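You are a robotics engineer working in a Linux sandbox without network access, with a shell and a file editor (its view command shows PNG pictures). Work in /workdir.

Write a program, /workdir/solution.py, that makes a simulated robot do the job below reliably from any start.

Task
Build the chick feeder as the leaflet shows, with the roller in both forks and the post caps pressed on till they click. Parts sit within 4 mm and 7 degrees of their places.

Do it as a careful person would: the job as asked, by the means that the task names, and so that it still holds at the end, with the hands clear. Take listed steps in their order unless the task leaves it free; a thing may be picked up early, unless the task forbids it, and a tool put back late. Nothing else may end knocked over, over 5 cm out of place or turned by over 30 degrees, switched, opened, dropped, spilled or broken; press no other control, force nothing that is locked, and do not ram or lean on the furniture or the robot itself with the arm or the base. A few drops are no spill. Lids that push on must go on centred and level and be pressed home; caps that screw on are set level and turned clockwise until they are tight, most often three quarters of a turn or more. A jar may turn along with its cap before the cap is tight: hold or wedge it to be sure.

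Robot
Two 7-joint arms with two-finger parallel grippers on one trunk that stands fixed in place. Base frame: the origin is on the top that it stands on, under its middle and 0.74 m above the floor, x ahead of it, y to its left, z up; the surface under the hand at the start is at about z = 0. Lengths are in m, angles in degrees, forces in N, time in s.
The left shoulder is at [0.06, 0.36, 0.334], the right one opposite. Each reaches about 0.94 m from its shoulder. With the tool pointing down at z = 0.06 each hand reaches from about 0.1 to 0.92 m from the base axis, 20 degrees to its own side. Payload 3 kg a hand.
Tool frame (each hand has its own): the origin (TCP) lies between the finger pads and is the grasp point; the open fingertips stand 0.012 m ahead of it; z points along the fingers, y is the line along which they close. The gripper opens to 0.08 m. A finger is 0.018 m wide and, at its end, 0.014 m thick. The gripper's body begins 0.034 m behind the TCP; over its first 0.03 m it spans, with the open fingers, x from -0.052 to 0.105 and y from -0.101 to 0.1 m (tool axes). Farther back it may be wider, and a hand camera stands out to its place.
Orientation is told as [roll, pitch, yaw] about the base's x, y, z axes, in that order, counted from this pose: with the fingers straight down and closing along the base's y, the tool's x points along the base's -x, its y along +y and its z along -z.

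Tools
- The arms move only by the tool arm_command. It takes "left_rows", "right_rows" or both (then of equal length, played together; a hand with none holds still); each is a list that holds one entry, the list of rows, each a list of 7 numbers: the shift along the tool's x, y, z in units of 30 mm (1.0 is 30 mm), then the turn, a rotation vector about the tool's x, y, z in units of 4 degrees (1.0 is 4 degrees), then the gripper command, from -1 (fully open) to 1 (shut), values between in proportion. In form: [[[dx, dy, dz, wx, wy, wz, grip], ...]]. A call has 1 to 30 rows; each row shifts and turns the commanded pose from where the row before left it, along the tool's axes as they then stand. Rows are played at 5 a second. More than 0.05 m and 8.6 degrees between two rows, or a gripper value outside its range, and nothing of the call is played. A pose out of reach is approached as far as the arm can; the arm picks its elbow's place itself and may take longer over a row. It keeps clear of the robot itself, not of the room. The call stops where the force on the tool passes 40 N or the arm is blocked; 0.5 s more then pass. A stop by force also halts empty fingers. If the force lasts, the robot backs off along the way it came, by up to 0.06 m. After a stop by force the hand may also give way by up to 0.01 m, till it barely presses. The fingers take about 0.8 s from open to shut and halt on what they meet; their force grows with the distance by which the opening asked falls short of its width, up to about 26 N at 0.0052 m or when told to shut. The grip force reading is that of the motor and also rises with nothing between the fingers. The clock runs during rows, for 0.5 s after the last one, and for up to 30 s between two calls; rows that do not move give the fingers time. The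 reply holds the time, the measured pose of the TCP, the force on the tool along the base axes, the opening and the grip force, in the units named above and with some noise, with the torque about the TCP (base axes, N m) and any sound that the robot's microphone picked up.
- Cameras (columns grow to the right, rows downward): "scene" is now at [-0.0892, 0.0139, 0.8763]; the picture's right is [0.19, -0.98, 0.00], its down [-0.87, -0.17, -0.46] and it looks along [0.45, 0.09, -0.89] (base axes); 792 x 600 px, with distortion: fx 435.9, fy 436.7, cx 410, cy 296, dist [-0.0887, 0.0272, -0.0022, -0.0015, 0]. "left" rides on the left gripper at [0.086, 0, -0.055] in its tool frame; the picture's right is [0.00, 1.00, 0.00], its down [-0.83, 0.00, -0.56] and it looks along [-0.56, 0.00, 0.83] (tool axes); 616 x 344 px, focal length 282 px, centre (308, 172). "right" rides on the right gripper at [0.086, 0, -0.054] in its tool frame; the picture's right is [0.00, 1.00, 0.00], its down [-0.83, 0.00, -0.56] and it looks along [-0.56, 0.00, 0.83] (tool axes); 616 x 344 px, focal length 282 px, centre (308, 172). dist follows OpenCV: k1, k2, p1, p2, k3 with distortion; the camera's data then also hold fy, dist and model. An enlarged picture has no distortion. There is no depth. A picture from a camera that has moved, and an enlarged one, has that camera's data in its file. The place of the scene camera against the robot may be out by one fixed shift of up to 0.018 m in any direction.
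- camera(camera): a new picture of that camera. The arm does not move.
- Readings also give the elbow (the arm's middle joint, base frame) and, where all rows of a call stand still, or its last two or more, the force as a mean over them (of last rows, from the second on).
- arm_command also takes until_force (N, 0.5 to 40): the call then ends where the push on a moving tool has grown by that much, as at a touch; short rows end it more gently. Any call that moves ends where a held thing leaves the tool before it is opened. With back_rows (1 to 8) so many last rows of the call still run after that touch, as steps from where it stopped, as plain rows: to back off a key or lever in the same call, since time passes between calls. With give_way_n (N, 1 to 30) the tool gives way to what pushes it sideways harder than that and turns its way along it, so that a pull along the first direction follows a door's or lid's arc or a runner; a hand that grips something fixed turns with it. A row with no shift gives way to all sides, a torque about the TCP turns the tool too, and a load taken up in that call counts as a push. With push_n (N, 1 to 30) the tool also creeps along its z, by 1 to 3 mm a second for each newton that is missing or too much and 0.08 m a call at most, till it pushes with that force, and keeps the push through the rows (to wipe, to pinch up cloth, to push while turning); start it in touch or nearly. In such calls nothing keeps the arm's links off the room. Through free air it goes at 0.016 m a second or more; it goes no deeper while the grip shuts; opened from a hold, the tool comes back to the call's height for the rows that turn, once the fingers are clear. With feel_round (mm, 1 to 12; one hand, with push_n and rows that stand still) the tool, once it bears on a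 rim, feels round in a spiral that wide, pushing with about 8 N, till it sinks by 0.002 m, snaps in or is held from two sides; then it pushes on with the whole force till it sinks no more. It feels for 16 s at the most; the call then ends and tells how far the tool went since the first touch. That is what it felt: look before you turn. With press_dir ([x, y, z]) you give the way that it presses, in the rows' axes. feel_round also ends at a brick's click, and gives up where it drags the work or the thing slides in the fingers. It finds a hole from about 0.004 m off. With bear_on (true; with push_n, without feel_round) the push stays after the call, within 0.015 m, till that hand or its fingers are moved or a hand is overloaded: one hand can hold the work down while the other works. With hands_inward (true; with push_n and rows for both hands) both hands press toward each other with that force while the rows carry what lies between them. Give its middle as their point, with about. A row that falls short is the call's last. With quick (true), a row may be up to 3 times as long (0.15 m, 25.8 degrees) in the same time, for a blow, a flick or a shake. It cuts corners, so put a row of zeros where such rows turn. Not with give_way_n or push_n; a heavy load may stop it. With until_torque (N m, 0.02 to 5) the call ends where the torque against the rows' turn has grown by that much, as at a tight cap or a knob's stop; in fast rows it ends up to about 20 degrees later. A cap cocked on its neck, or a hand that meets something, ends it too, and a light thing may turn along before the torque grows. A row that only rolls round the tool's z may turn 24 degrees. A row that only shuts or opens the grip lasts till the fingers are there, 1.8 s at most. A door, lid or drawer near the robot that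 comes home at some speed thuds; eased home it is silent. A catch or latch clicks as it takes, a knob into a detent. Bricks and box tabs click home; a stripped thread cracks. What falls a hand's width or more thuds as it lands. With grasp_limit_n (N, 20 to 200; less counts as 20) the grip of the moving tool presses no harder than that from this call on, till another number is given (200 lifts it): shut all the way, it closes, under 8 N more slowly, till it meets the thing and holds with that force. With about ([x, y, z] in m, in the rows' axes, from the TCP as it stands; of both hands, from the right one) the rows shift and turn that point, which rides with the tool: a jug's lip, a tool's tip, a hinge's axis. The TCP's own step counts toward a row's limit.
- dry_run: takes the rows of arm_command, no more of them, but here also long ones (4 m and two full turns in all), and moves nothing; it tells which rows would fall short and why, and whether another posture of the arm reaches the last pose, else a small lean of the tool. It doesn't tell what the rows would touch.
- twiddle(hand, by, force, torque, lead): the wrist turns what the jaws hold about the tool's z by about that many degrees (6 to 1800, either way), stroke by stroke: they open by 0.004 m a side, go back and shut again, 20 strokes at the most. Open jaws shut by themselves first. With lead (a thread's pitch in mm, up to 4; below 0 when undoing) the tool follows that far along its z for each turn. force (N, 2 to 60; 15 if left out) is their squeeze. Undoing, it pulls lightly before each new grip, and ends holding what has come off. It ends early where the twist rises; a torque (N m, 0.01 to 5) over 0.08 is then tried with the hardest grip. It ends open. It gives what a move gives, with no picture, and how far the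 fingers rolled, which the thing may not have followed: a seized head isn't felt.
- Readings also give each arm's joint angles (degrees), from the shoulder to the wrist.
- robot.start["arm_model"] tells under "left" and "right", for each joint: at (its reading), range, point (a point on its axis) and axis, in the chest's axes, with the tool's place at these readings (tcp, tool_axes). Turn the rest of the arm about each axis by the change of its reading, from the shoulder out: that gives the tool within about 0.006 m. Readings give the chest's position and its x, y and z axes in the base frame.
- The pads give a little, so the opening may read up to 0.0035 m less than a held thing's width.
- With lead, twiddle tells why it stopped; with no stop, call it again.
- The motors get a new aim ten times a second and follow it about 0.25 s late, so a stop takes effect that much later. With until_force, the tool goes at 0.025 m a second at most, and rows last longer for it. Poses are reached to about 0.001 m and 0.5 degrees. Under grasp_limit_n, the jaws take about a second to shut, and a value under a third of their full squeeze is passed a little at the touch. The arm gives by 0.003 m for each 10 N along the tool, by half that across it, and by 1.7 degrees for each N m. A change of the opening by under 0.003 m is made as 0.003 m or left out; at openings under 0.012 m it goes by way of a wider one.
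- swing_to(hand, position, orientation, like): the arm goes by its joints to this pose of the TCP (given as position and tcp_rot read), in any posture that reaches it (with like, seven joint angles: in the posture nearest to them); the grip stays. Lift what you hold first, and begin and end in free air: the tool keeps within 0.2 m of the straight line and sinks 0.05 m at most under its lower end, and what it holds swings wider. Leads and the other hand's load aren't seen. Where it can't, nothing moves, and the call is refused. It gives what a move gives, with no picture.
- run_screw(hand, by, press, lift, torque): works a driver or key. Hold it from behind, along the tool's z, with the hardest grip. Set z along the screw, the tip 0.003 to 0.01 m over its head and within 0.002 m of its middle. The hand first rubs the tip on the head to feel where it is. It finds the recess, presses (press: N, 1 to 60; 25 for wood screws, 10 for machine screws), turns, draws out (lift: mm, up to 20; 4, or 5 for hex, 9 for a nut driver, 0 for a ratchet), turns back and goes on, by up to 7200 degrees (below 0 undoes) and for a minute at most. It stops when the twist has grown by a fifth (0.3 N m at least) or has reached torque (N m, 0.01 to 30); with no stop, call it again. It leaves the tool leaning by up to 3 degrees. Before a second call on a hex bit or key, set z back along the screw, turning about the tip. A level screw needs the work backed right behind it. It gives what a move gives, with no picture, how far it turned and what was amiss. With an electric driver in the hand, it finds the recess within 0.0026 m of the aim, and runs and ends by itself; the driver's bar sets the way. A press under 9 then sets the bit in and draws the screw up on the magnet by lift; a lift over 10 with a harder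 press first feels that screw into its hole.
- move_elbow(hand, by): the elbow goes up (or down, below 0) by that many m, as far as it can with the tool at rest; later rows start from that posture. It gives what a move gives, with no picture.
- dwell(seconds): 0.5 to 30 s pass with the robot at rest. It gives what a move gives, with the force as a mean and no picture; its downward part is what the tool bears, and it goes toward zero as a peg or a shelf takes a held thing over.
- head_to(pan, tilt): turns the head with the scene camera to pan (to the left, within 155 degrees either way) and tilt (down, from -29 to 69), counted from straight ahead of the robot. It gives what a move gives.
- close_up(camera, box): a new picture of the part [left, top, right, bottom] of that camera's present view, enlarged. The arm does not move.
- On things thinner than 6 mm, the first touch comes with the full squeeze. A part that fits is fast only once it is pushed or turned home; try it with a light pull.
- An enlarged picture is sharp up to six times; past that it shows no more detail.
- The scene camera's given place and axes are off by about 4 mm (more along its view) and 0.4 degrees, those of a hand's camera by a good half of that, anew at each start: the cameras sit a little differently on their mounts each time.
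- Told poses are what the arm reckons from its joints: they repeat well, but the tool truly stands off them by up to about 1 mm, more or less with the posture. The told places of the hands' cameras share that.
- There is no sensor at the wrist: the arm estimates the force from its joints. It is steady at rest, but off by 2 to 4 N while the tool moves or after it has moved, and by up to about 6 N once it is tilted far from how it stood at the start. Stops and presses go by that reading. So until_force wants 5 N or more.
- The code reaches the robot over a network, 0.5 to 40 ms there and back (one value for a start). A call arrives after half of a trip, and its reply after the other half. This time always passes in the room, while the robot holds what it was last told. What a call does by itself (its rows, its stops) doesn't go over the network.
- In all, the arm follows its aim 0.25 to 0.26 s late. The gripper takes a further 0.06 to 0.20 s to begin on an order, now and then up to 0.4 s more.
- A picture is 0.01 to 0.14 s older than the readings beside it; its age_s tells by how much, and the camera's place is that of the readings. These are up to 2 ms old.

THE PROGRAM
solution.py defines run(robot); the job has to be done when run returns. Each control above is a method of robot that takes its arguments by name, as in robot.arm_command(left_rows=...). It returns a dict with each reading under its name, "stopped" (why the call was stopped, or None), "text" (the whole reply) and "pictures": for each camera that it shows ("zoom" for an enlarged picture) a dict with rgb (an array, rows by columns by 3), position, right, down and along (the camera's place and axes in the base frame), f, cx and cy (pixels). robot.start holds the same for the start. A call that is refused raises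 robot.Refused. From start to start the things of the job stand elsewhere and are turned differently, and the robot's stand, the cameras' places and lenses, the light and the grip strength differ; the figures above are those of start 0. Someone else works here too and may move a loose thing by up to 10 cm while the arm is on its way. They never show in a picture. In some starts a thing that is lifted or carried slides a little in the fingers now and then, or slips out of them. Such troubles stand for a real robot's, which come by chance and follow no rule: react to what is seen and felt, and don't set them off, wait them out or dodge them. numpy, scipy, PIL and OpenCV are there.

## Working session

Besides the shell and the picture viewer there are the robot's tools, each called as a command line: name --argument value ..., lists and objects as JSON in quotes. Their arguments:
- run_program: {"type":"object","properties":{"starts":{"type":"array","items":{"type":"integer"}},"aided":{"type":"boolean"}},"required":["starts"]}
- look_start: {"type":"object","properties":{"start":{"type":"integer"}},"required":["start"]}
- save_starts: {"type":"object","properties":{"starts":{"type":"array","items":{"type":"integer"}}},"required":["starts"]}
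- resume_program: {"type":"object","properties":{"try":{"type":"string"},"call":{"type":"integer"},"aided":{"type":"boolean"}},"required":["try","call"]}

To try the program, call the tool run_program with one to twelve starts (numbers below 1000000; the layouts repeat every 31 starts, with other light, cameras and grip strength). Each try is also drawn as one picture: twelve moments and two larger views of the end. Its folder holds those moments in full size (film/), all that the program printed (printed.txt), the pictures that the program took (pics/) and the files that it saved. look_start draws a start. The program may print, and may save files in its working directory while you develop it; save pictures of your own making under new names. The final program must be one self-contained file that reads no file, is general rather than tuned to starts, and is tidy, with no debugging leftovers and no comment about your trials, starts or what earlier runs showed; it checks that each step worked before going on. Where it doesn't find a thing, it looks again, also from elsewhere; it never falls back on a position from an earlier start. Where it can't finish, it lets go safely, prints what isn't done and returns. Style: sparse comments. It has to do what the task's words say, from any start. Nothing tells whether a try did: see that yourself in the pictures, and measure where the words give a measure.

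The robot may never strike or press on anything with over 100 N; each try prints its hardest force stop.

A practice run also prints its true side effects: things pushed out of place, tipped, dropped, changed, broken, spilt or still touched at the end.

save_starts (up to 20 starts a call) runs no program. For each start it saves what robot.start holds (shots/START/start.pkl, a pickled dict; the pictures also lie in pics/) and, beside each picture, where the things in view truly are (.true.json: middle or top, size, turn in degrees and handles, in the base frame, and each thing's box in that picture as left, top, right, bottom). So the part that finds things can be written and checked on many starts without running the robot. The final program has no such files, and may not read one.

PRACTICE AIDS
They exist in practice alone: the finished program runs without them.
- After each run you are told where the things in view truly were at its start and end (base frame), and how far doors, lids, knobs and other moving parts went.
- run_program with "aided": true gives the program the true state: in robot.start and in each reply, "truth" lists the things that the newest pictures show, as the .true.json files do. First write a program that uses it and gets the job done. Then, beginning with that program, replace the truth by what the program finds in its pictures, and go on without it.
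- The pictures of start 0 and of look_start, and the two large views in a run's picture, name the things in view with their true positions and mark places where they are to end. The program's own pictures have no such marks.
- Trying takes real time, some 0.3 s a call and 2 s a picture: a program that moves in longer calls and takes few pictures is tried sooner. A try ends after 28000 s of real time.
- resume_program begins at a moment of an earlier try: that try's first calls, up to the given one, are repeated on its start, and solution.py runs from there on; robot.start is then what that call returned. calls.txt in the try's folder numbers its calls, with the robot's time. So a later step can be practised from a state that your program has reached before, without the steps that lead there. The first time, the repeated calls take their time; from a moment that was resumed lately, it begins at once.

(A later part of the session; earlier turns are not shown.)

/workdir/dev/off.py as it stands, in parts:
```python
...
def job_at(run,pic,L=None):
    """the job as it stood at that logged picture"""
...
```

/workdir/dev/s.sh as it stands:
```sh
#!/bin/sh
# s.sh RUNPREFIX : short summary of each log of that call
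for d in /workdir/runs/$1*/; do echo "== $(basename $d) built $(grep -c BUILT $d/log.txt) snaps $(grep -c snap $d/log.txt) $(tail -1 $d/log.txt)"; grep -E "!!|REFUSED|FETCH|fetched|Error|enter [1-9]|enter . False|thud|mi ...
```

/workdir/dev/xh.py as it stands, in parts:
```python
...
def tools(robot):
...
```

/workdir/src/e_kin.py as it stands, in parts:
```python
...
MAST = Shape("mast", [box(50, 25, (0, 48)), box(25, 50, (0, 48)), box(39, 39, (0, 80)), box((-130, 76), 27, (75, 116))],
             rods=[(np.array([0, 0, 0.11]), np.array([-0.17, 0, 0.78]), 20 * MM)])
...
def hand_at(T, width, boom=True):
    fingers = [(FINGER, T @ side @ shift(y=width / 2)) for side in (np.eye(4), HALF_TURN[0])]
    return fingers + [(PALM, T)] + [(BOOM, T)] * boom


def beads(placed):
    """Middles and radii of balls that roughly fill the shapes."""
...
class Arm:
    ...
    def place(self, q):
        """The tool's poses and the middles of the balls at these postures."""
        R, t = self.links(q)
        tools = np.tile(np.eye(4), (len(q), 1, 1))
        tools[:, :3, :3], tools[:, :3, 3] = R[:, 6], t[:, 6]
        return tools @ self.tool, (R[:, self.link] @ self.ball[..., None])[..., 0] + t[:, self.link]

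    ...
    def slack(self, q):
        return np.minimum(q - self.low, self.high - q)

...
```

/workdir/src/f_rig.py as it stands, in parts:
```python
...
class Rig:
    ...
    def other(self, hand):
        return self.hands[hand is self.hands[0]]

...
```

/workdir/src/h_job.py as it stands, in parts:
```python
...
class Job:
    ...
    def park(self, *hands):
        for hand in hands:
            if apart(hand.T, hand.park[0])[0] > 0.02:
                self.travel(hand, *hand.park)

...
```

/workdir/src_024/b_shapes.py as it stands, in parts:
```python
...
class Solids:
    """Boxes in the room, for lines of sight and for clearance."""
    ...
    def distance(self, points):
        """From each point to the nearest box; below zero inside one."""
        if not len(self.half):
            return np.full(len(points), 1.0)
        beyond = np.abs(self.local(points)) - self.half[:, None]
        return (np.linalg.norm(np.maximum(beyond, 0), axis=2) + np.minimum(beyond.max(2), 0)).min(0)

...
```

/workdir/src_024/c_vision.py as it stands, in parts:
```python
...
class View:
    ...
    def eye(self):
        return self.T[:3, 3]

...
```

run_program --starts '[3,4,5,6,7,8,9,10,13,14]' --aided true

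```text
start 3: the program ran to its end; ended at 649 s after 575 calls; force stops 0; side effects: none; picture: runs/027_start3/film.png
truly, at the start (base frame, m): feed trough middle [0.117, -0.047, 0.02], turned -100.0 degrees; wire hoop middle [0.365, -0.299, 0.052], turned -90.0 degrees; wire hoop middle [0.365, -0.343, 0.052], turned -90.0 degrees; wire hoop middle [0.365, -0.387, 0.052], turned -90.0 degrees; wire hoop middle [0.365, -0.431, 0.052], turned -90.0 degrees; wire hoop middle [0.365, -0.475, 0.052], turned -90.0 degrees; trough divider middle [0.23, -0.3, 0.033], turned -90.0 degrees; forked post middle [0.325, 0.33, 0.076], turned -90.0 degrees; trough divider middle [0.23, -0.35, 0.033], turned -90.0 degrees; forked post middle [0.325, 0.255, 0.076], turned -90.0 degrees; guard roller middle [0.2, 0.185, 0.017], turned -174.0 degrees; post cap middle [0.032, -0.153, 0.009], turned 172.0 degrees; post cap middle [0.474, -0.249, 0.009], turned 128.0 degrees; leaflet middle [0.615, -0.127, 0.133], turned -90.0 degrees; feeder base middle [0.335, -0.06, 0.019], turned -90.0 degrees
truly, at the end (base frame, m): feed trough middle [0.335, -0.059, 0.051], turned -90.0 degrees; wire hoop middle [0.335, -0.156, 0.064], turned -90.0 degrees; wire hoop middle [0.336, -0.107, 0.064], turned -90.0 degrees; wire hoop middle [0.335, -0.06, 0.064], turned -90.0 degrees; wire hoop middle [0.335, 0.036, 0.064], turned -90.0 degrees; wire hoop middle [0.336, -0.012, 0.064], turned -90.0 degrees; trough divider middle [0.335, -0.084, 0.063], turned -90.0 degrees; forked post middle [0.335, 0.084, 0.087], turned -90.0 degrees; trough divider middle [0.335, -0.035, 0.063], turned -90.0 degrees; forked post middle [0.335, -0.203, 0.087], turned -90.0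 degrees; guard roller middle [0.334, -0.059, 0.136], turned 90.0 degrees; post cap middle [0.335, 0.085, 0.16], turned 0.0 degrees; post cap middle [0.335, -0.203, 0.16], turned 89.0 degrees

start 4: the program ran to its end; ended at 659 s after 548 calls; force stops 0; side effects: none; picture: runs/027_start4/film.png
truly, at the start (base frame, m): feed trough middle [0.121, -0.02, 0.02], turned 75.0 degrees; wire hoop middle [0.415, -0.249, 0.052], turned -90.0 degrees; wire hoop middle [0.415, -0.293, 0.052], turned -90.0 degrees; wire hoop middle [0.415, -0.337, 0.052], turned -90.0 degrees; wire hoop middle [0.415, -0.381, 0.052], turned -90.0 degrees; wire hoop middle [0.415, -0.425, 0.052], turned -90.0 degrees; trough divider middle [0.28, -0.25, 0.033], turned -90.0 degrees; forked post middle [0.375, 0.38, 0.076], turned -90.0 degrees; trough divider middle [0.28, -0.3, 0.033], turned -90.0 degrees; forked post middle [0.375, 0.305, 0.076], turned -90.0 degrees; guard roller middle [0.34, 0.235, 0.017], turned 0.0 degrees; post cap middle [0.485, -0.083, 0.009], turned 107.0 degrees; post cap middle [0.264, -0.481, 0.009], turned 79.0 degrees; leaflet middle [0.633, -0.034, 0.133], turned -90.0 degrees; feeder base middle [0.385, -0.01, 0.019], turned -90.0 degrees
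truly, at the end (base frame, m): feed trough middle [0.385, -0.009, 0.051], turned 90.0 degrees; wire hoop middle [0.386, -0.106, 0.064], turned -90.0 degrees; wire hoop middle [0.385, -0.057, 0.064], turned -90.0 degrees; wire hoop middle [0.385, -0.01, 0.064], turned -90.0 degrees; wire hoop middle [0.384, 0.087, 0.064], turned -90.0 degrees; wire hoop middle [0.385, 0.039, 0.064], turned -90.0 degrees; trough divider middle [0.385, -0.034, 0.063], turned -90.0 degrees; forked post middle [0.385, 0.134, 0.087], turned -90.0 degrees; trough divider middle [0.385, 0.015, 0.063], turned -90.0 degrees; forked post middle [0.385, -0.153, 0.087], turned -90.0 degrees; guard roller middle [0.385, -0.009, 0.136], turned -90.0 degrees; post cap middle [0.385, -0.153, 0.16], turned 180.0 degrees; post cap middle [0.385, 0.133, 0.16], turned -90.0 degrees

start 5: the program ran to its end; ended at 686 s after 562 calls; force stops 0; side effects: none; picture: runs/027_start5/film.png
truly, at the start (base frame, m): feed trough middle [0.136, 0.05, 0.02], turned -66.0 degrees; wire hoop middle [0.365, -0.249, 0.052], turned -90.0 degrees; wire hoop middle [0.365, -0.293, 0.052], turned -90.0 degrees; wire hoop middle [0.365, -0.337, 0.052], turned -90.0 degrees; wire hoop middle [0.365, -0.381, 0.052], turned -90.0 degrees; wire hoop middle [0.365, -0.425, 0.052], turned -90.0 degrees; trough divider middle [0.23, -0.25, 0.033], turned -90.0 degrees; forked post middle [0.325, 0.38, 0.076], turned -90.0 degrees; trough divider middle [0.23, -0.3, 0.033], turned -90.0 degrees; forked post middle [0.325, 0.305, 0.076], turned -90.0 degrees; guard roller middle [0.29, 0.235, 0.017], turned 0.0 degrees; post cap middle [0.173, -0.188, 0.009], turned -108.0 degrees; leaflet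 middle [0.555, -0.045, 0.133], turned -83.0 degrees; feeder base middle [0.335, -0.01, 0.019], turned -90.0 degrees
truly, at the end (base frame, m): feed trough middle [0.336, -0.01, 0.051], turned -90.0 degrees; wire hoop middle [0.335, -0.108, 0.064], turned -90.0 degrees; wire hoop middle [0.335, -0.058, 0.064], turned -90.0 degrees; wire hoop middle [0.335, -0.011, 0.064], turned -90.0 degrees; wire hoop middle [0.335, 0.085, 0.064], turned -90.0 degrees; wire hoop middle [0.335, 0.038, 0.064], turned -90.0 degrees; trough divider middle [0.336, -0.035, 0.063], turned -90.0 degrees; forked post middle [0.335, 0.133, 0.087], turned -90.0 degrees; trough divider middle [0.336, 0.014, 0.063], turned 90.0 degrees; forked post middle [0.335, -0.153, 0.087], turned -90.0 degrees; guard roller middle [0.335, -0.01, 0.136], turned -90.0 degrees; post cap middle [0.335, 0.133, 0.16], turned -90.0 degrees; post cap middle [0.335, -0.153, 0.16], turned -91.0 degrees

start 6: the program ran to its end; ended at 687 s after 545 calls; force stops 0; side effects: none; picture: runs/027_start6/film.png
truly, at the start (base frame, m): feed trough middle [0.165, -0.14, 0.02], turned -104.0 degrees; wire hoop middle [0.415, -0.449, 0.052], turned -90.0 degrees; wire hoop middle [0.415, -0.493, 0.052], turned -90.0 degrees; wire hoop middle [0.415, -0.537, 0.052], turned -90.0 degrees; wire hoop middle [0.415, -0.581, 0.052], turned -90.0 degrees; wire hoop middle [0.415, -0.625, 0.052], turned -90.0 degrees; trough divider middle [0.28, -0.45, 0.033], turned -90.0 degrees; forked post middle [0.375, 0.18, 0.076], turned -90.0 degrees; trough divider middle [0.28, -0.5, 0.033], turned -90.0 degrees; forked post middle [0.375, 0.105, 0.076], turned -90.0 degrees; guard roller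 middle [0.34, 0.035, 0.017], turned 0.0 degrees; post cap middle [0.225, -0.343, 0.009], turned -175.0 degrees; leaflet middle [0.638, -0.244, 0.133], turned -82.0 degrees; feeder base middle [0.385, -0.21, 0.019], turned -90.0 degrees
truly, at the end (base frame, m): feed trough middle [0.385, -0.209, 0.051], turned -90.0 degrees; wire hoop middle [0.385, -0.304, 0.064], turned -90.0 degrees; wire hoop middle [0.386, -0.258, 0.064], turned -90.0 degrees; wire hoop middle [0.385, -0.208, 0.064], turned -90.0 degrees; wire hoop middle [0.385, -0.163, 0.064], turned -90.0 degrees; wire hoop middle [0.385, -0.115, 0.064], turned -90.0 degrees; trough divider middle [0.386, -0.186, 0.063], turned -90.0 degrees; forked post middle [0.385, -0.067, 0.087], turned -90.0 degrees; trough divider middle [0.385, -0.233, 0.063], turned -90.0 degrees; forked post middle [0.386, -0.352, 0.087], turned -90.0 degrees; guard roller middle [0.386, -0.208, 0.136], turned -90.0 degrees; post cap middle [0.386, -0.351, 0.16], turned 180.0 degrees; post cap middle [0.385, -0.067, 0.16], turned 180.0 degrees

start 7: the program ran to its end; ended at 589 s after 533 calls; force stops 0; side effects: none; picture: runs/027_start7/film.png
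truly, at the start (base frame, m): feed trough middle [0.178, 0.058, 0.02], turned 122.0 degrees; wire hoop middle [0.415, -0.099, 0.052], turned -90.0 degrees; wire hoop middle [0.415, -0.143, 0.052], turned -90.0 degrees; wire hoop middle [0.415, -0.187, 0.052], turned -90.0 degrees; wire hoop middle [0.415, -0.231, 0.052], turned -90.0 degrees; wire hoop middle [0.415, -0.275, 0.052], turned -90.0 degrees; trough divider middle [0.28, -0.1, 0.033], turned -90.0 degrees; forked post middle [0.375, 0.53, 0.076], turned -90.0 degrees; trough divider middle [0.28, -0.15, 0.033], turned -90.0 degrees; forked post middle [0.375, 0.455, 0.076], turned -90.0 degrees; guard roller middle [0.34, 0.385, 0.017], turned 0.0 degrees; post cap middle [0.37, -0.315, 0.009], turned 107.0 degrees; post cap middle [0.198, -0.213, 0.009], turned 4.0 degrees; leaflet middle [0.595, 0.062, 0.133], turned -86.0 degrees; feeder base middle [0.385, 0.14, 0.019], turned -90.0 degrees
truly, at the end (base frame, m): feed trough middle [0.385, 0.14, 0.051], turned 90.0 degrees; wire hoop middle [0.385, 0.044, 0.064], turned -90.0 degrees; wire hoop middle [0.385, 0.092, 0.064], turned -89.0 degrees; wire hoop middle [0.385, 0.14, 0.064], turned -89.0 degrees; wire hoop middle [0.385, 0.188, 0.064], turned -90.0 degrees; wire hoop middle [0.385, 0.238, 0.064], turned -90.0 degrees; trough divider middle [0.385, 0.116, 0.063], turned -90.0 degrees; forked post middle [0.385, -0.003, 0.087], turned 90.0 degrees; trough divider middle [0.384, 0.164, 0.063], turned -90.0 degrees; forked post middle [0.385, 0.283, 0.087], turned -90.0 degrees; guard roller middle [0.385, 0.141, 0.136], turned -90.0 degrees; post cap middle [0.385, -0.003, 0.16], turned 179.0 degrees; post cap middle [0.385, 0.283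, 0.16], turned 1.0 degrees

start 8: the program ran to its end; ended at 609 s after 509 calls; force stops 0; side effects: none; picture: runs/027_start8/film.png
truly, at the start (base frame, m): feed trough middle [0.187, 0.125, 0.02], turned -119.0 degrees; wire hoop middle [0.415, -0.15, 0.052], turned -90.0 degrees; wire hoop middle [0.415, -0.194, 0.052], turned -90.0 degrees; wire hoop middle [0.415, -0.238, 0.052], turned -90.0 degrees; wire hoop middle [0.415, -0.282, 0.052], turned -90.0 degrees; wire hoop middle [0.415, -0.326, 0.052], turned -90.0 degrees; trough divider middle [0.28, -0.15, 0.033], turned -90.0 degrees; forked post middle [0.375, 0.48, 0.076], turned -90.0 degrees; trough divider middle [0.28, -0.2, 0.033], turned -90.0 degrees; forked post middle [0.375, 0.405, 0.076], turned -90.0 degrees; guard roller middle [0.525, 0.197, 0.013], turned -82.0 degrees; post cap middle [0.62, -0.265, 0.009], turned 53.0 degrees; post cap middle [0.263, -0.417, 0.009], turned 110.0 degrees; leaflet middle [0.676, 0.087, 0.133], turned -90.0 degrees; feeder base middle [0.385, 0.09, 0.019], turned -90.0 degrees
truly, at the end (base frame, m): feed trough middle [0.384, 0.09, 0.051], turned -90.0 degrees; wire hoop middle [0.385, -0.006, 0.064], turned -90.0 degrees; wire hoop middle [0.385, 0.044, 0.064], turned -90.0 degrees; wire hoop middle [0.385, 0.088, 0.064], turned -90.0 degrees; wire hoop middle [0.385, 0.138, 0.064], turned -90.0 degrees; wire hoop middle [0.385, 0.187, 0.064], turned -90.0 degrees; trough divider middle [0.384, 0.065, 0.063], turned -90.0 degrees; forked post middle [0.385, -0.053, 0.087], turned -90.0 degrees; trough divider middle [0.384, 0.113, 0.063], turned -90.0 degrees; forked post middle [0.385, 0.233, 0.087], turned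 -90.0 degrees; guard roller middle [0.385, 0.09, 0.136], turned -90.0 degrees; post cap middle [0.385, -0.053, 0.16], turned 90.0 degrees; post cap middle [0.385, 0.234, 0.16], turned 1.0 degrees

start 9: the program ran to its end; ended at 710 s after 574 calls; force stops 0; side effects: none; picture: runs/027_start9/film.png
truly, at the start (base frame, m): feed trough middle [0.172, 0.001, 0.02], turned 102.0 degrees; wire hoop middle [0.415, -0.199, 0.052], turned -90.0 degrees; wire hoop middle [0.415, -0.243, 0.052], turned -90.0 degrees; wire hoop middle [0.415, -0.287, 0.052], turned -90.0 degrees; wire hoop middle [0.415, -0.331, 0.052], turned -90.0 degrees; wire hoop middle [0.415, -0.375, 0.052], turned -90.0 degrees; trough divider middle [0.28, -0.2, 0.033], turned -90.0 degrees; forked post middle [0.375, 0.43, 0.076], turned -90.0 degrees; trough divider middle [0.28, -0.25, 0.033], turned -90.0 degrees; forked post middle [0.375, 0.355, 0.076], turned -90.0 degrees; guard roller middle [0.34, 0.285, 0.017], turned 0.0 degrees; post cap middle [0.064, -0.072, 0.009], turned 33.0 degrees; leaflet middle [0.653, -0.063, 0.133], turned -97.0 degrees; feeder base middle [0.385, 0.04, 0.019], turned -90.0 degrees
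truly, at the end (base frame, m): feed trough middle [0.385, 0.041, 0.051], turned 90.0 degrees; wire hoop middle [0.385, -0.056, 0.064], turned -90.0 degrees; wire hoop middle [0.386, -0.006, 0.064], turned -90.0 degrees; wire hoop middle [0.385, 0.04, 0.064], turned -90.0 degrees; wire hoop middle [0.385, 0.088, 0.064], turned -90.0 degrees; wire hoop middle [0.386, 0.136, 0.064], turned -90.0 degrees; trough divider middle [0.385, 0.017, 0.063], turned -90.0 degrees; forked post middle [0.385, 0.183, 0.087], turned -90.0 degrees; trough divider middle [0.385, 0.065, 0.063], turned -90.0 degrees; forked post middle [0.385, -0.103, 0.087], turned -90.0 degrees; guard roller middle [0.385, 0.042, 0.136], turned -90.0 degrees; post cap middle [0.385, -0.103, 0.16], turned 90.0 degrees; post cap middle [0.385, 0.183, 0.16], turned -180.0 degrees

start 10: the program ran to its end; ended at 559 s after 474 calls; force stops 0; side effects: none; picture: runs/027_start10/film.png
truly, at the start (base frame, m): feed trough middle [0.22, 0.02, 0.02], turned 98.0 degrees; wire hoop middle [0.415, -0.15, 0.052], turned -90.0 degrees; wire hoop middle [0.415, -0.194, 0.052], turned -90.0 degrees; wire hoop middle [0.415, -0.238, 0.052], turned -90.0 degrees; wire hoop middle [0.415, -0.282, 0.052], turned -90.0 degrees; wire hoop middle [0.415, -0.326, 0.052], turned -90.0 degrees; trough divider middle [0.28, -0.15, 0.033], turned -90.0 degrees; forked post middle [0.375, 0.48, 0.076], turned -90.0 degrees; trough divider middle [0.28, -0.2, 0.033], turned -90.0 degrees; forked post middle [0.375, 0.405, 0.076], turned -90.0 degrees; guard roller middle [0.34, 0.335, 0.017], turned 0.0 degrees; post cap middle [0.432, -0.395, 0.009], turned -67.0 degrees; post cap middle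 [0.143, -0.221, 0.009], turned 146.0 degrees; leaflet middle [0.652, 0.006, 0.133], turned -81.0 degrees; feeder base middle [0.385, 0.09, 0.019], turned -90.0 degrees
truly, at the end (base frame, m): feed trough middle [0.385, 0.091, 0.051], turned 90.0 degrees; wire hoop middle [0.385, -0.007, 0.064], turned -90.0 degrees; wire hoop middle [0.385, 0.042, 0.064], turned -90.0 degrees; wire hoop middle [0.386, 0.09, 0.064], turned -90.0 degrees; wire hoop middle [0.385, 0.136, 0.064], turned -90.0 degrees; wire hoop middle [0.385, 0.186, 0.064], turned -90.0 degrees; trough divider middle [0.385, 0.067, 0.063], turned -90.0 degrees; forked post middle [0.385, 0.233, 0.087], turned 90.0 degrees; trough divider middle [0.384, 0.115, 0.063], turned -90.0 degrees; forked post middle [0.385, -0.053, 0.087], turned -90.0 degrees; guard roller middle [0.384, 0.092, 0.136], turned -90.0 degrees; post cap middle [0.385, -0.053, 0.16], turned 1.0 degrees; post cap middle [0.385, 0.233, 0.16], turned 90.0 degrees

start 13: the program ran to its end; ended at 699 s after 624 calls; force stops 0; side effects: feed roller is still touched; picture: runs/027_start13/film.png
truly, at the start (base frame, m): feed trough middle [0.24, -0.21, 0.02], turned -90.0 degrees; wire hoop middle [0.415, -0.449, 0.052], turned -90.0 degrees; wire hoop middle [0.415, -0.493, 0.052], turned -90.0 degrees; wire hoop middle [0.415, -0.537, 0.052], turned -90.0 degrees; wire hoop middle [0.415, -0.581, 0.052], turned -90.0 degrees; wire hoop middle [0.415, -0.625, 0.052], turned -90.0 degrees; trough divider middle [0.28, -0.45, 0.033], turned -90.0 degrees; forked post middle [0.375, 0.18, 0.076], turned -90.0 degrees; trough divider middle [0.28, -0.5, 0.033], turned -90.0 degrees; forked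 post middle [0.375, 0.105, 0.076], turned -90.0 degrees; guard roller middle [0.127, -0.142, 0.013], turned 87.0 degrees; leaflet middle [0.608, -0.16, 0.133], turned -77.0 degrees; feeder base middle [0.385, -0.21, 0.019], turned -90.0 degrees
truly, at the end (base frame, m): feed trough middle [0.386, -0.21, 0.051], turned -90.0 degrees; wire hoop middle [0.386, -0.306, 0.064], turned -90.0 degrees; wire hoop middle [0.386, -0.256, 0.064], turned -90.0 degrees; wire hoop middle [0.385, -0.112, 0.064], turned -90.0 degrees; wire hoop middle [0.386, -0.208, 0.064], turned -90.0 degrees; wire hoop middle [0.386, -0.162, 0.064], turned -90.0 degrees; trough divider middle [0.387, -0.186, 0.063], turned -90.0 degrees; forked post middle [0.386, -0.067, 0.087], turned -90.0 degrees; trough divider middle [0.387, -0.233, 0.063], turned -90.0 degrees; forked post middle [0.386, -0.353, 0.087], turned -90.0 degrees; guard roller middle [0.13, -0.139, 0.095], turned 86.0 degrees; post cap middle [0.591, -0.521, 0.009], turned -100.0 degrees; feeder base middle [0.386, -0.21, 0.019], turned -90.0 degrees
)
<run_path>.Trouble: the left hand fell short by 2 mm (out of reach)

start 14: the program ran to its end; ended at 573 s after 494 calls; force stops 0; side effects: none; picture: runs/027_start14/film.png
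truly, at the start (base frame, m): feed trough middle [0.131, -0.134, 0.02], turned 74.0 degrees; wire hoop middle [0.415, -0.05, 0.052], turned -90.0 degrees; wire hoop middle [0.415, -0.094, 0.052], turned -90.0 degrees; wire hoop middle [0.415, -0.138, 0.052], turned -90.0 degrees; wire hoop middle [0.415, -0.182, 0.052], turned -90.0 degrees; wire hoop middle [0.415, -0.226, 0.052], turned -90.0 degrees; trough divider middle [0.28, -0.05, 0.033], turned -90.0 degrees; forked post middle [0.375, 0.58, 0.076], turned -90.0 degrees; trough divider middle [0.28, -0.1, 0.033], turned -90.0 degrees; forked post middle [0.375, 0.505, 0.076], turned -90.0 degrees; guard roller middle [0.253, 0.259, 0.013], turned -99.0 degrees; post cap middle [0.187, 0.047, 0.009], turned -146.0 degrees; post cap middle [0.253, -0.258, 0.009], turned -18.0 degrees; leaflet middle [0.625, 0.213, 0.133], turned -77.0 degrees; feeder base middle [0.385, 0.19, 0.019], turned -90.0 degrees
truly, at the end (base frame, m): feed trough middle [0.384, 0.19, 0.051], turned 90.0 degrees; wire hoop middle [0.385, 0.095, 0.064], turned -90.0 degrees; wire hoop middle [0.385, 0.19, 0.064], turned -90.0 degrees; wire hoop middle [0.385, 0.144, 0.064], turned -90.0 degrees; wire hoop middle [0.385, 0.238, 0.064], turned -91.0 degrees; wire hoop middle [0.385, 0.288, 0.064], turned -90.0 degrees; trough divider middle [0.384, 0.166, 0.063], turned -90.0 degrees; forked post middle [0.385, 0.047, 0.087], turned 90.0 degrees; trough divider middle [0.384, 0.214, 0.063], turned -90.0 degrees; forked post middle [0.385, 0.334, 0.087], turned -90.0 degrees; guard roller middle [0.384, 0.192, 0.136], turned -90.0 degrees; post cap middle [0.385, 0.047, 0.16], turned -180.0 degrees; post cap middle [0.385, 0.335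, 0.16], turned 0.0 degrees
```

```bash
cd /workdir; N=14 dev/s.sh 027; sed -n '/PICK roller/,$p' runs/027_start13/log.txt | grep -vE "sight|^ +(File|\^|r=f|~)" | cut -c1-200 | head -30
```

```text
== 027_start10 built 13 snaps 2 END t=559 calls 474 real 555 cpu 53
== 027_start13 built 10 snaps 0 END t=699 calls 624 real 666 cpu 85
 FETCH cap [93.9 -531.2 0.0][0.0 0.0 169.8]
 fetched True [590.6 -520.7 0.1][-0.1 0.0 -100.1]
      3 !! Trouble the left hand fell short by 3 mm (out of reach)
 !! Trouble the left hand fell short by 2 mm (out of reach)
 !! Trouble the roller cannot be made out in the fingers
      2 !! Trouble the left hand fell short by 3 mm (out of reach)
 !! Trouble the left hand fell short by 2 mm (out of reach)
== 027_start14 built 13 snaps 2 END t=573 calls 494 real 584 cpu 59
 FETCH roller [254.8 260.1 15.0][0.0 0.0 -99.4]
 fetched True [150.1 159.6 14.3][-0.0 -0.0 -9.3]
== 027_start3 built 13 snaps 2 END t=649 calls 575 real 664 cpu 85
 !! Moved the trough lies otherwise than it seemed
 !! Moved the hoop has been moved
 enter 0 False 2.9
 enter 1 True -5.5
 !! Dropped the roller slipped out of the fingers
 #495 REFUSED swing_to {'hand': 'left', 'position': [0.03286090906820487, -0.15595559734865266, 0.1019204813213
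 !! Refusal the left arm cannot swing there: it found no way there; nothing moved
 #497 REFUSED swing_to {'hand': 'left', 'position': [0.03286090906820487, -0.15595559734865266, 0.1019204813213
 !! Refusal the left arm cannot swing there: it found no way there; nothing moved
 #499 REFUSED swing_to {'hand': 'left', 'position': [0.03286090906820487, -0.15595559734865266, 0.1019204813213
 !! Refusal the left arm cannot swing there: it found no way there; nothing moved
 #501 REFUSED swing_to {'hand': 'left', 'position': [0.03286090906820487, -0.15595559734865266, 0.1019204813213
 !! Refusal the left arm cannot swing there: it found no way there; nothing moved
 #503 REFUSED swing_to {'hand': 'left', 'position': [0.03286090906820487, -0.15595559734865266, 0.1019204813213
== 027_start4 built 13 snaps 2 END t=659 calls 548 real 648 cpu 78
 FETCH cap [491.7 -83.6 0.0][0.0 0.0 -72.3]
 fetched True [590.7 -440.4 0.3][-0.1 0.1 -72.5]
 !! Moved the hoop has been moved
 #475 REFUSED swing_to {'hand': 'right', 'position': [0.4678530353253062, -0.2327510679216126, 0.21935263925713
 !! Refusal the right arm cannot swing there: it found no way there; nothing moved
 #476 REFUSED swing_to {'hand': 'right', 'position': [0.4678530353253062, -0.2327510679216126, 0.21935263925713
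 !! Refusal the right arm cannot swing there: it found no way there; nothing moved
 #477 REFUSED swing_to {'hand': 'right', 'position': [0.4678530353253062, -0.2327510679216126, 0.21935263925713
 !! Refusal the right arm cannot swing there: it found no way there; nothing moved
 #478 REFUSED swing_to {'hand': 'right', 'position': [0.4678530353253062, -0.2327510679216126, 0.21935263925713
 !! Refusal the right arm cannot swing there: it found no way there; nothing moved
 #479 REFUSED swing_to {'hand': 'right', 'position': [0.4678530353253062, -0.2327510679216126, 0.21935263925713
 !! Refusal the right arm cannot swing there: it found no way there; nothing moved
 !! Blocked there is no clear way for the right arm
== 027_start5 built 13 snaps 2 END t=686 calls 562 real 675 cpu 84
 #108 REFUSED swing_to {'hand': 'left', 'position': [0.2315592647867059, -0.3008906158956815, 0.141000000000000
 !! Refusal the left arm cannot swing there: it found no way there; nothing moved
 #110 REFUSED swing_to {'hand': 'left', 'position': [0.2315592647867059, -0.3008906158956815, 0.141000000000000
 !! Refusal the left arm cannot swing there: it found no way there; nothing moved
 #112 REFUSED swing_to {'hand': 'left', 'position': [0.2315592647867059, -0.3008906158956815, 0.141000000000000
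 !! Refusal the left arm cannot swing there: it found no way there; nothing moved
 #114 REFUSED swing_to {'hand': 'left', 'position': [0.2315592647867059, -0.3008906158956815, 0.141000000000000
 !! Refusal the left arm cannot swing there: it found no way there; nothing moved
 #116 REFUSED swing_to {'hand': 'left', 'position': [0.2315592647867059, -0.3008906158956815, 0.141000000000000
 !! Refusal the left arm cannot swing there: it found no way there; nothing moved
 !! Blocked there is no clear way for the left arm
 #127 REFUSED swing_to {'hand': 'left', 'position': [0.2315592647867059, -0.3008906158956815, 0.141000000000000
 !! Refusal the left arm cannot swing there: it found no way there; nothing moved
 #129 REFUSED swing_to {'hand': 'left', 'position': [0.2315592647867059, -0.3008906158956815, 0.141000000000000
== 027_start6 built 13 snaps 2 END t=687 calls 545 real 691 cpu 109
 FETCH cap [224.8 -342.2 0.0][0.0 0.0 95.5]
 !! Trouble the left hand fell short by 24 mm (out of reach)
 FETCH cap [224.9 -342.4 -0.3][0.0 0.0 95.0]
 fetched True [230.9 -240.0 -0.2][-0.1 0.2 95.1]
 FETCH cap [90.2 -561.6 0.0][0.0 0.0 123.1]
 #90 REFUSED swing_to {'hand': 'right', 'position': [0.5900691580637065, -0.5993611397367218, 0.116962933161628
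 !! Refusal the right arm cannot swing there: it found no way there; nothing moved
 #91 REFUSED swing_to {'hand': 'right', 'position': [0.4368913656578731, -0.7144710708787397, 0.192313107767202
 !! Refusal the right arm cannot swing there: it found no way there; nothing moved
 #92 REFUSED swing_to {'hand': 'right', 'position': [0.4778044292289033, -0.745892226793521, 0.1430992833075858
 !! Refusal the right arm cannot swing there: it found no way there; nothing moved
 #93 REFUSED swing_to {'hand': 'right', 'position': [0.47075123565872945, -0.738254757856295, 0.188150429955270
 !! Refusal the right arm cannot swing there: it found no way there; nothing moved
 #94 REFUSED swing_to {'hand': 'right', 'position': [0.47075123565872945, -0.738254757856295, 0.188150429955270
== 027_start7 built 13 snaps 2 END t=589 calls 533 real 621 cpu 64
 !! Dropped the post slipped out of the fingers
 !! Moved the cap has been moved
 enter 0 False -1.3
 enter 1 False -1.8
 enter 2 True -6.3
== 027_start8 built 13 snaps 2 END t=609 calls 509 real 587 cpu 66
 FETCH roller [527.4 197.9 15.0][0.0 0.0 -81.8]
 fetched True [670.1 399.7 15.0][0.0 -0.1 8.1]
 !! Trouble the left hand fell short by 3 mm (out of reach)
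 !! Blocked the roller cannot be brought to its place
== 027_start9 built 13 snaps 2 END t=710 calls 574 real 701 cpu 99
 FETCH cap [64.3 -71.2 0.0][0.0 0.0 123.0]
 !! Trouble the cap was not gripped well
 FETCH cap [64.1 -71.6 -0.7][0.1 -0.0 122.7]
 !! Moved the cap has been moved
 enter 0 False -1.6
 enter 1 False -1.0
 enter 2 False -0.8
 enter 3 False -0.9
 enter 4 False -1.8
 enter 5 True -5.8
#380 t=465 PICK roller left cost 0.8 tool [0.0 0.0 3.0][0.0 -0.0 180.0] part [127.2 -141.4 15.0][0.0 0.0 87.0]
  #393 t=479 arm_c l {'until_force': 7} [126.5 -139.6 18.6] F [-2.2, -0.8, 0.8] w 0.0435  
  !! Trouble the left hand fell short by 3 mm (out of reach)
  #404 t=492 arm_c l {'until_force': 6} [127.2 -139.7 17.2] F [0.1, 0.5, 1.3] w 0.0251 stopped in row 22 (left hand): the force on the tool changed by as much as was asked; the commanded  
  REVIEWED t=500 pic 140 [('roller', '[128 -140 15]'), ('cap', '[168 -582 0]'), ('cap', '[591 -521 0]')] missing []
#416 t=500 PICK roller left cost 0.8 tool [0.0 0.0 3.0][0.0 -0.0 180.0] part [127.5 -139.7 14.8][0.1 0.2 87.0]
  #428 t=513 arm_c l {'until_force': 7} [127.9 -140.3 19.1] F [0.1, -1.5, -0.7] w 0.0441  
  !! Trouble the left hand fell short by 3 mm (out of reach)
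  #437 t=524 arm_c l {'until_force': 6} [127.5 -139.7 18.3] F [0.7, -1.6, 0.1] w 0.0251 stopped in row 22 (left hand): the force on the tool changed by as much as was asked; the commanded  
  REVIEWED t=532 pic 153 [('roller', '[127 -140 15]'), ('cap', '[168 -582 0]'), ('cap', '[591 -521 0]')] missing []
#449 t=532 PICK roller left cost 0.8 tool [0.0 0.0 3.0][0.0 -0.0 180.0] part [127.4 -139.8 15.4][0.1 0.6 86.9]
  #458 t=543 arm_c l {'until_force': 7} [127.7 -139.6 16.7] F [0.7, 0.4, 0.7] w 0.0441  
  !! Trouble the left hand fell short by 3 mm (out of reach)
  #468 t=555 arm_c l {'until_force': 6} [127.8 -139.2 17.5] F [-0.8, -0.6, 0.6] w 0.0251 stopped in row 22 (left hand): the force on the tool changed by as much as was asked; the commanded  
  REVIEWED t=562 pic 166 [('roller', '[127 -140 15]'), ('cap', '[168 -582 0]'), ('cap', '[591 -521 0]')] missing []
#480 t=562 PICK roller left cost 0.8 tool [0.0 0.0 3.0][0.0 -0.0 180.0] part [127.5 -139.7 14.9][0.0 0.2 86.4]
  #489 t=572 arm_c l {'until_force': 7} [128.6 -140.6 17.0] F [0.5, -0.8, -1.4] w 0.0441  
  !! Trouble the left hand fell short by 2 mm (out of reach)
  #497 t=582 arm_c l {'until_force': 6} [128.3 -140.8 17.5] F [0.7, -0.1, 1.7] w 0.0251 stopped in row 22 (left hand): the force on the tool changed by as much as was asked; the commanded  
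  #500 t=587 swing l {} [477.7 26.5 338.0] F [0.3, 0.1, 2.1] w 0.0391  ['posture off 9: [40.9, -2.0, -0.4, 119.9, -7.2, 63.1, -0.6] vs [ 32.  -2.   8. 120.  -7.  63.  -1.]']
  REVIEWED t=590 pic 179 [('roller', '[128 -141 15]'), ('cap', '[168 -582 0]'), ('cap', '[591 -521 0]')] missing []
#508 t=590 PICK roller left cost 0.8 tool [0.0 0.0 3.0][0.0 -0.0 180.0] part [127.9 -140.6 14.9][0.0 0.2 86.1]
  #518 t=600 arm_c l {'until_force': 7} [128.1 -140.2 18.1] F [1.0, -1.4, -1.4] w 0.0441  
  held [25.3] hold vs nominal [-0.26 0.40 0.57][0.15 0.12 0.02]
  !! Trouble the roller cannot be made out in the fingers
  #531 t=615 arm_c l {'until_force': 6} [128.5 -139.7 19.5] F [1.6, 0.1, 0.8] w 0.0251 stopped in row 22 (left hand): the force on the tool changed by as much as was asked; the commanded  
  REVIEWED t=622 pic 194 [('roller', '[129 -140 16]'), ('cap', '[168 -582 0]'), ('cap', '[591 -521 0]')] missing []
#543 t=622 PICK roller left cost 0.8 tool [0.0 0.0 3.0][0.0 -0.0 180.0] part [128.9 -140.0 15.9][-0.0 0.4 85.6]
  #553 t=632 arm_c l {'until_force': 7} [129.3 -140.3 17.2] F [-0.1, -0.2, 1.7] w 0.0441  
  !! Trouble the left hand fell short by 3 mm (out of reach)
```

```bash
cd /workdir; grep -B7 -A8 Dropped runs/027_start3/log.txt | cut -c1-210; echo; grep -B7 -A12 Dropped runs/027_start7/log.txt | cut -c1-210; sed -n 392,397p runs/027_start13/calls.txt | cut -c1-600
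```

```text
  BUILT post 0.68 [-0.51 0.19 -1.39][-0.21 0.15 0.39] err[-0.4 0.2 -2.4] tilt 0
#388 t=448 PICK roller right cost 3.1 tool [30.0 0.0 3.0][0.0 -0.0 0.0] part [202.2 188.3 15.0][0.0 0.0 -174.4]
  sight pic 145 0.62 0.75 [-2.23 -3.85 1.29][-0.00 -0.08 -0.56] err[-0.0 -0.5 -0.7] tilt 1
  sight pic 147 0.92 0.73 [-0.77 -0.07 2.55][-0.04 0.33 0.31] err[-0.8 -0.6 1.8] tilt 1
  #400 t=459 arm_c r {'until_force': 7} [169.2 181.5 22.3] F [0.3, 0.4, 0.1] w 0.0446  
  sight pic 149 0.92 0.73 [0.13 -0.01 -0.64][-0.01 0.03 0.02] err[-0.7 -0.6 1.2] tilt 1
  #405 t=463 arm_c r {} [169.3 181.7 51.2] F [1.5, -1.9, -0.1] w 0.0 stopped in row 5 (right hand): the held thing left the tool; the commanded pose is now the measured  
  !! Dropped the roller slipped out of the fingers
  REVIEWED t=470 pic 157 [('cap', '[481 -252 0]'), ('cap', '[33 -156 0]'), ('roller', '[197 186 15]')] missing []
#416 t=470 PICK roller right cost 2.6 tool [-30.0 0.0 3.0][0.0 -0.0 0.0] part [197.1 186.1 15.0][0.0 0.0 -178.3]
  sight pic 158 0.78 0.74 [-0.71 -0.52 2.54][-0.01 -0.13 -0.22] err[-0.6 0.6 0.5] tilt 16
  sight pic 160 0.91 0.73 [-0.15 -0.11 0.59][-0.01 0.21 0.07] err[-0.8 0.5 1.1] tilt 16
  #429 t=486 arm_c r {'until_force': 7} [226.7 186.5 21.3] F [0.7, 1.4, 1.6] w 0.044  
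  sight pic 162 0.92 0.73 [-0.01 0.00 0.08][0.00 -0.01 0.02] err[-0.8 0.5 1.2] tilt 16
  held [24.8] hold vs nominal [-0.62 -0.15 0.18][0.18 -0.07 0.02]
  measure pic 163 sup [0.58 0.84] [63 76 76] dhold [-0.19 -2.44 -0.32][-0.06 0.01 0.18] vs seat [0.19 -2.48 75.98][0.10 0.10 0.10] dbase [0.00 0.00 0.00] err[0.0 -1.6 0.7] tilt 16

  BUILT hoop 0.72 [-0.91 0.08 -0.48][-2.31 -0.36 0.09] err[-1.7 0.2 -0.5] tilt 3
#288 t=324 PICK post left cost 0.8 tool [0.0 0.0 133.0][0.0 -0.0 180.0] part [374.4 528.4 3.0][0.0 0.0 -91.8]
  sight pic 102 0.74 0.79 [1.17 1.25 -0.28][-0.11 -0.03 1.74] err[0.5 -0.2 -0.8] tilt 0
  sight pic 103 0.68 0.77 [0.34 0.02 -0.53][-0.11 -0.12 -0.25] err[0.7 -0.0 -1.3] tilt 0
  #297 t=336 arm_c l {'until_force': 7} [375.8 530.3 135.9] F [0.6, -0.8, 1.3] w 0.0439  
  sight pic 104 0.58 0.72 [0.10 0.11 -0.09][0.01 -0.04 0.13] err[0.7 0.1 -1.4] tilt 0
  #302 t=340 arm_c l {} [376.0 530.1 172.0] F [-0.3, -0.7, 0.0] w 0.0 stopped in row 1 (left hand): the held thing left the tool; the commanded pose is now the measured o 
  !! Dropped the post slipped out of the fingers
  REVIEWED t=345 pic 112 [('post', '[374 453 3]'), ('roller', '[341 386 15]'), ('cap', '[197 -212 0]'), ('cap', '[367 -314 0]'), ('post', '[374 530 3]')] missing []
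#312 t=345 PICK post left cost 0.8 tool [0.0 0.0 133.0][0.0 -0.0 0.0] part [373.9 529.5 3.0][0.0 0.0 88.7]
  sight pic 112 0.76 0.80 [1.58 0.68 -0.24][-0.05 -0.00 1.01] err[0.4 0.3 -0.7] tilt 0
  sight pic 113 0.68 0.73 [0.34 0.10 -0.56][-0.06 -0.13 0.04] err[0.6 0.4 -1.3] tilt 0
  #318 t=357 arm_c l {'until_force': 7} [375.4 530.4 135.8] F [-0.8, -1.8, 1.2] w 0.0439  
  sight pic 114 0.61 0.71 [0.30 -0.02 -0.19][-0.06 -0.11 0.06] err[0.8 0.5 -1.5] tilt 0
  held [25.5] hold vs nominal [-0.44 -0.46 -0.10][0.14 -0.03 0.01]
  measure pic 115 sup [0.70 0.42] [65 66 66] dhold [0.22 0.38 0.26][0.14 0.02 -0.03] vs seat [-2.19 0.78 64.13][0.15 -0.07 0.01] dbase [2.26 -0.59 0.03] err[0.1 -0.8 -1.1] tilt 0
  #329 t=370 arm_c l {'until_force': 8} [384.9 -3.1 175.3] F [-0.4, -1.1, 0.9] w 0.0255  
  measure pic 117 sup [0.69 0.47] [66 68 68] dhold [-0.14 -0.86 0.06][-0.25 0.06 0.12] vs seat [0.12 -0.06 28.49][0.01 -0.01 0.20] dbase [-0.17 -0.29 0.01] err[0.1 -1.7 -0.8] tilt 0
  #333 t=373 arm_c l {'until_force': 6} [385.3 -3.1 164.1] F [0.0, -0.7, 0.1] w 0.0255  
  lower ->17.3 (entry 24) False
392 476.9 s arm_command
393 479.2 s arm_command
394 479.2 s camera
395 479.2 s close_up
396 480.2 s arm_command
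397 480.9 s arm_command
```

```bash
cd /workdir/dev; cat > t25.py <<'E'
from off import *
import ast
def gaps(j,hand,q,qo):
    arm=hand.arm; o=j.rig.other(hand); tools,balls=arm.place(q[None]); T=tools[0]; b=balls[0]
    own,r=beads(hand_at(T,0.04)); ob=o.arm.place(qo[None])[1][0]
    mast=Solids([(MAST,np.eye(4))]); feet=Solids(j.rig.trunk[1:]); k=arm.trunk; w=arm.wrist
    g=lambda P,R,Q,S:(cdist(P,Q)-R[:,None]-S).min()
    return np.array([(mast.distance(b[k:])-arm.radius[k:]).min(),(mast.distance(own)-r).min(),(feet.distance(own)-r).min(),
      g(b[w:],arm.radius[w:],b[:k],arm.radius[:k]),g(own,r,b[:k],arm.radius[:k]),g(b[k:],arm.radius[k:],ob,o.arm.radius),g(own,r,ob,o.arm.radius)])*1000
j=job_at('027_start3',20); H={h.name:h for h in j.rig.hands}
print('arm-mast hand-mast hand-feet wrist-own hand-own arm-other hand-other | slack')
for d in sorted(glob.glob('/workdir/runs/027_*/log.txt')):
    seen=[]
    for l in open(d):
        if 'REFUSED swing_to' in l:
            kw=ast.literal_eval(l[l.index('{'):l.index('}')+1]); q=np.array(kw['like']); h=H[kw['hand']]
            if any(np.abs(q-x).max()<3 for x in seen): continue
            seen.append(q); print(d[-16:-8],l.split()[0],kw['hand'][0],np.round(kw['position'],2),q.round(),gaps(j,h,q,j.rig.other(h).park[1]).round(),h.arm.slack(q).min().round())
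E
python3 t25.py; for s in 4 5 6; do grep -E "PICK|Blocked|Trouble|BUILT" ../runs/027_start$s/log.txt | grep -B1 -A2 -E "Blocked|Trouble" | cut -c1-150; echo; done
```

```text
arm-mast hand-mast hand-feet wrist-own hand-own arm-other hand-other | slack
7_start3 #495 l [ 0.03 -0.16  0.1 ] [  55.   21.   30.  140.  -44.    9. -153.] [ 13.  42.  72. 173. 319.  82.  53.] 34.0
7_start3 #516 l [ 0.03 -0.16  0.1 ] [  63.   19.   24.  139.  -50.   12. -125.] [ 11.  37.  73. 172. 326.  84.  49.] 35.0
7_start4 #475 r [ 0.47 -0.23  0.22] [ 37. -15. -18. 156. -56.  32. -34.] [296. 340. 242. 110. 222. 454. 472.] 18.0
7_start5 #108 l [ 0.23 -0.3   0.14] [ 45.  43.  36.  94. -30.  53. -87.] [200. 226.  58. 249. 442.  33.  43.] 56.0
7_start6 #90 r [ 0.59 -0.6   0.12] [ -6.  23. -18. 129.  -7.  17.  42.] [432. 640. 388. 226. 406. 577. 863.] 45.0
7_start6 #91 r [ 0.44 -0.71  0.19] [-27.   4. -11. 144.  66.   9.   6.] [395. 667. 310. 150. 294. 587. 900.] 30.0
7_start6 #92 r [ 0.48 -0.75  0.14] [-27.  18.  -9. 132.  69.   7.   6.] [453. 703. 350. 181. 354. 623. 943.] 40.0
7_start6 #93 r [ 0.47 -0.74  0.19] [-31.  10.  -8. 137.  56.  11.   8.] [422. 704. 353. 174. 344. 605. 931.] 37.0
#460 t=559 PICK cap right cost 4.3 tool [0.0 0.0 16.9][0.0 -15.0 180.0] part [263.5 -479.7 0.0][0.0 0.0 78.6]
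  !! Blocked there is no clear way for the right arm
#492 t=593 PICK cap right cost 4.5 tool [0.0 0.0 16.9][0.0 -15.0 180.0] part [263.8 -481.1 2.7][-0.0 0.2 79.3]
  BUILT cap 0.85 [-0.66 0.53 -0.95][0.35 0.00 -0.06] err[0.6 1.1 -0.2] tilt 0

#106 t=173 PICK divider left cost 3.5 tool [0.0 0.0 52.0][0.0 -0.0 -90.0] part [231.6 -300.9 4.0][0.0 0.0 -89.7]
  !! Blocked there is no clear way for the left arm
#125 t=191 PICK divider left cost 6.0 tool [0.0 0.0 52.0][0.0 -0.0 -90.0] part [231.6 -300.9 4.0][0.0 0.0 -89.7]
  !! Blocked there is no clear way for the left arm
#144 t=210 PICK divider left cost 6.8 tool [-20.0 0.0 52.0][0.0 -0.0 -90.0] part [231.6 -300.9 4.0][0.0 0.0 -89.7]
  !! Trouble the divider cannot be made out in the fingers
  !! Blocked the divider met something on its way down
#192 t=274 PICK divider left cost 0.6 tool [0.0 0.0 52.0][0.0 -0.0 180.0] part [150.6 -81.2 3.1][0.1 -0.0 -60.0]
  BUILT divider 0.59 [-0.53 0.75 -0.21][-0.15 0.28 -0.06] err[-0.7 0.6 -0.6] tilt 0

#35 t=78 PICK cap left cost 8.0 tool [0.0 0.0 16.9][0.0 15.0 -128.0] part [224.8 -342.2 0.0][0.0 0.0 95.5]
  !! Trouble the left hand fell short by 24 mm (out of reach)
#55 t=106 PICK cap left cost 6.8 tool [12.0 -0.0 15.0][0.0 -0.0 90.0] part [224.9 -342.4 -0.3][0.0 0.0 95.0]
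#74 t=142 PICK cap right cost 7.0 tool [0.0 0.0 16.9][0.0 -15.0 70.0] part [90.2 -561.6 0.0][0.0 0.0 123.1]
  !! Blocked there is no clear way for the right arm
  !! Blocked the cap cannot be brought to its place
#107 t=208 PICK trough left cost 0.6 tool [0.0 0.0 26.0][0.0 -0.0 180.0] part [165.6 -139.8 0.0][0.0 0.0 76.3]
  BUILT trough 0.72 [0.14 -0.62 -0.64][-0.11 -0.02 -0.10] err[0.1 -0.2 -0.5] tilt 0
```

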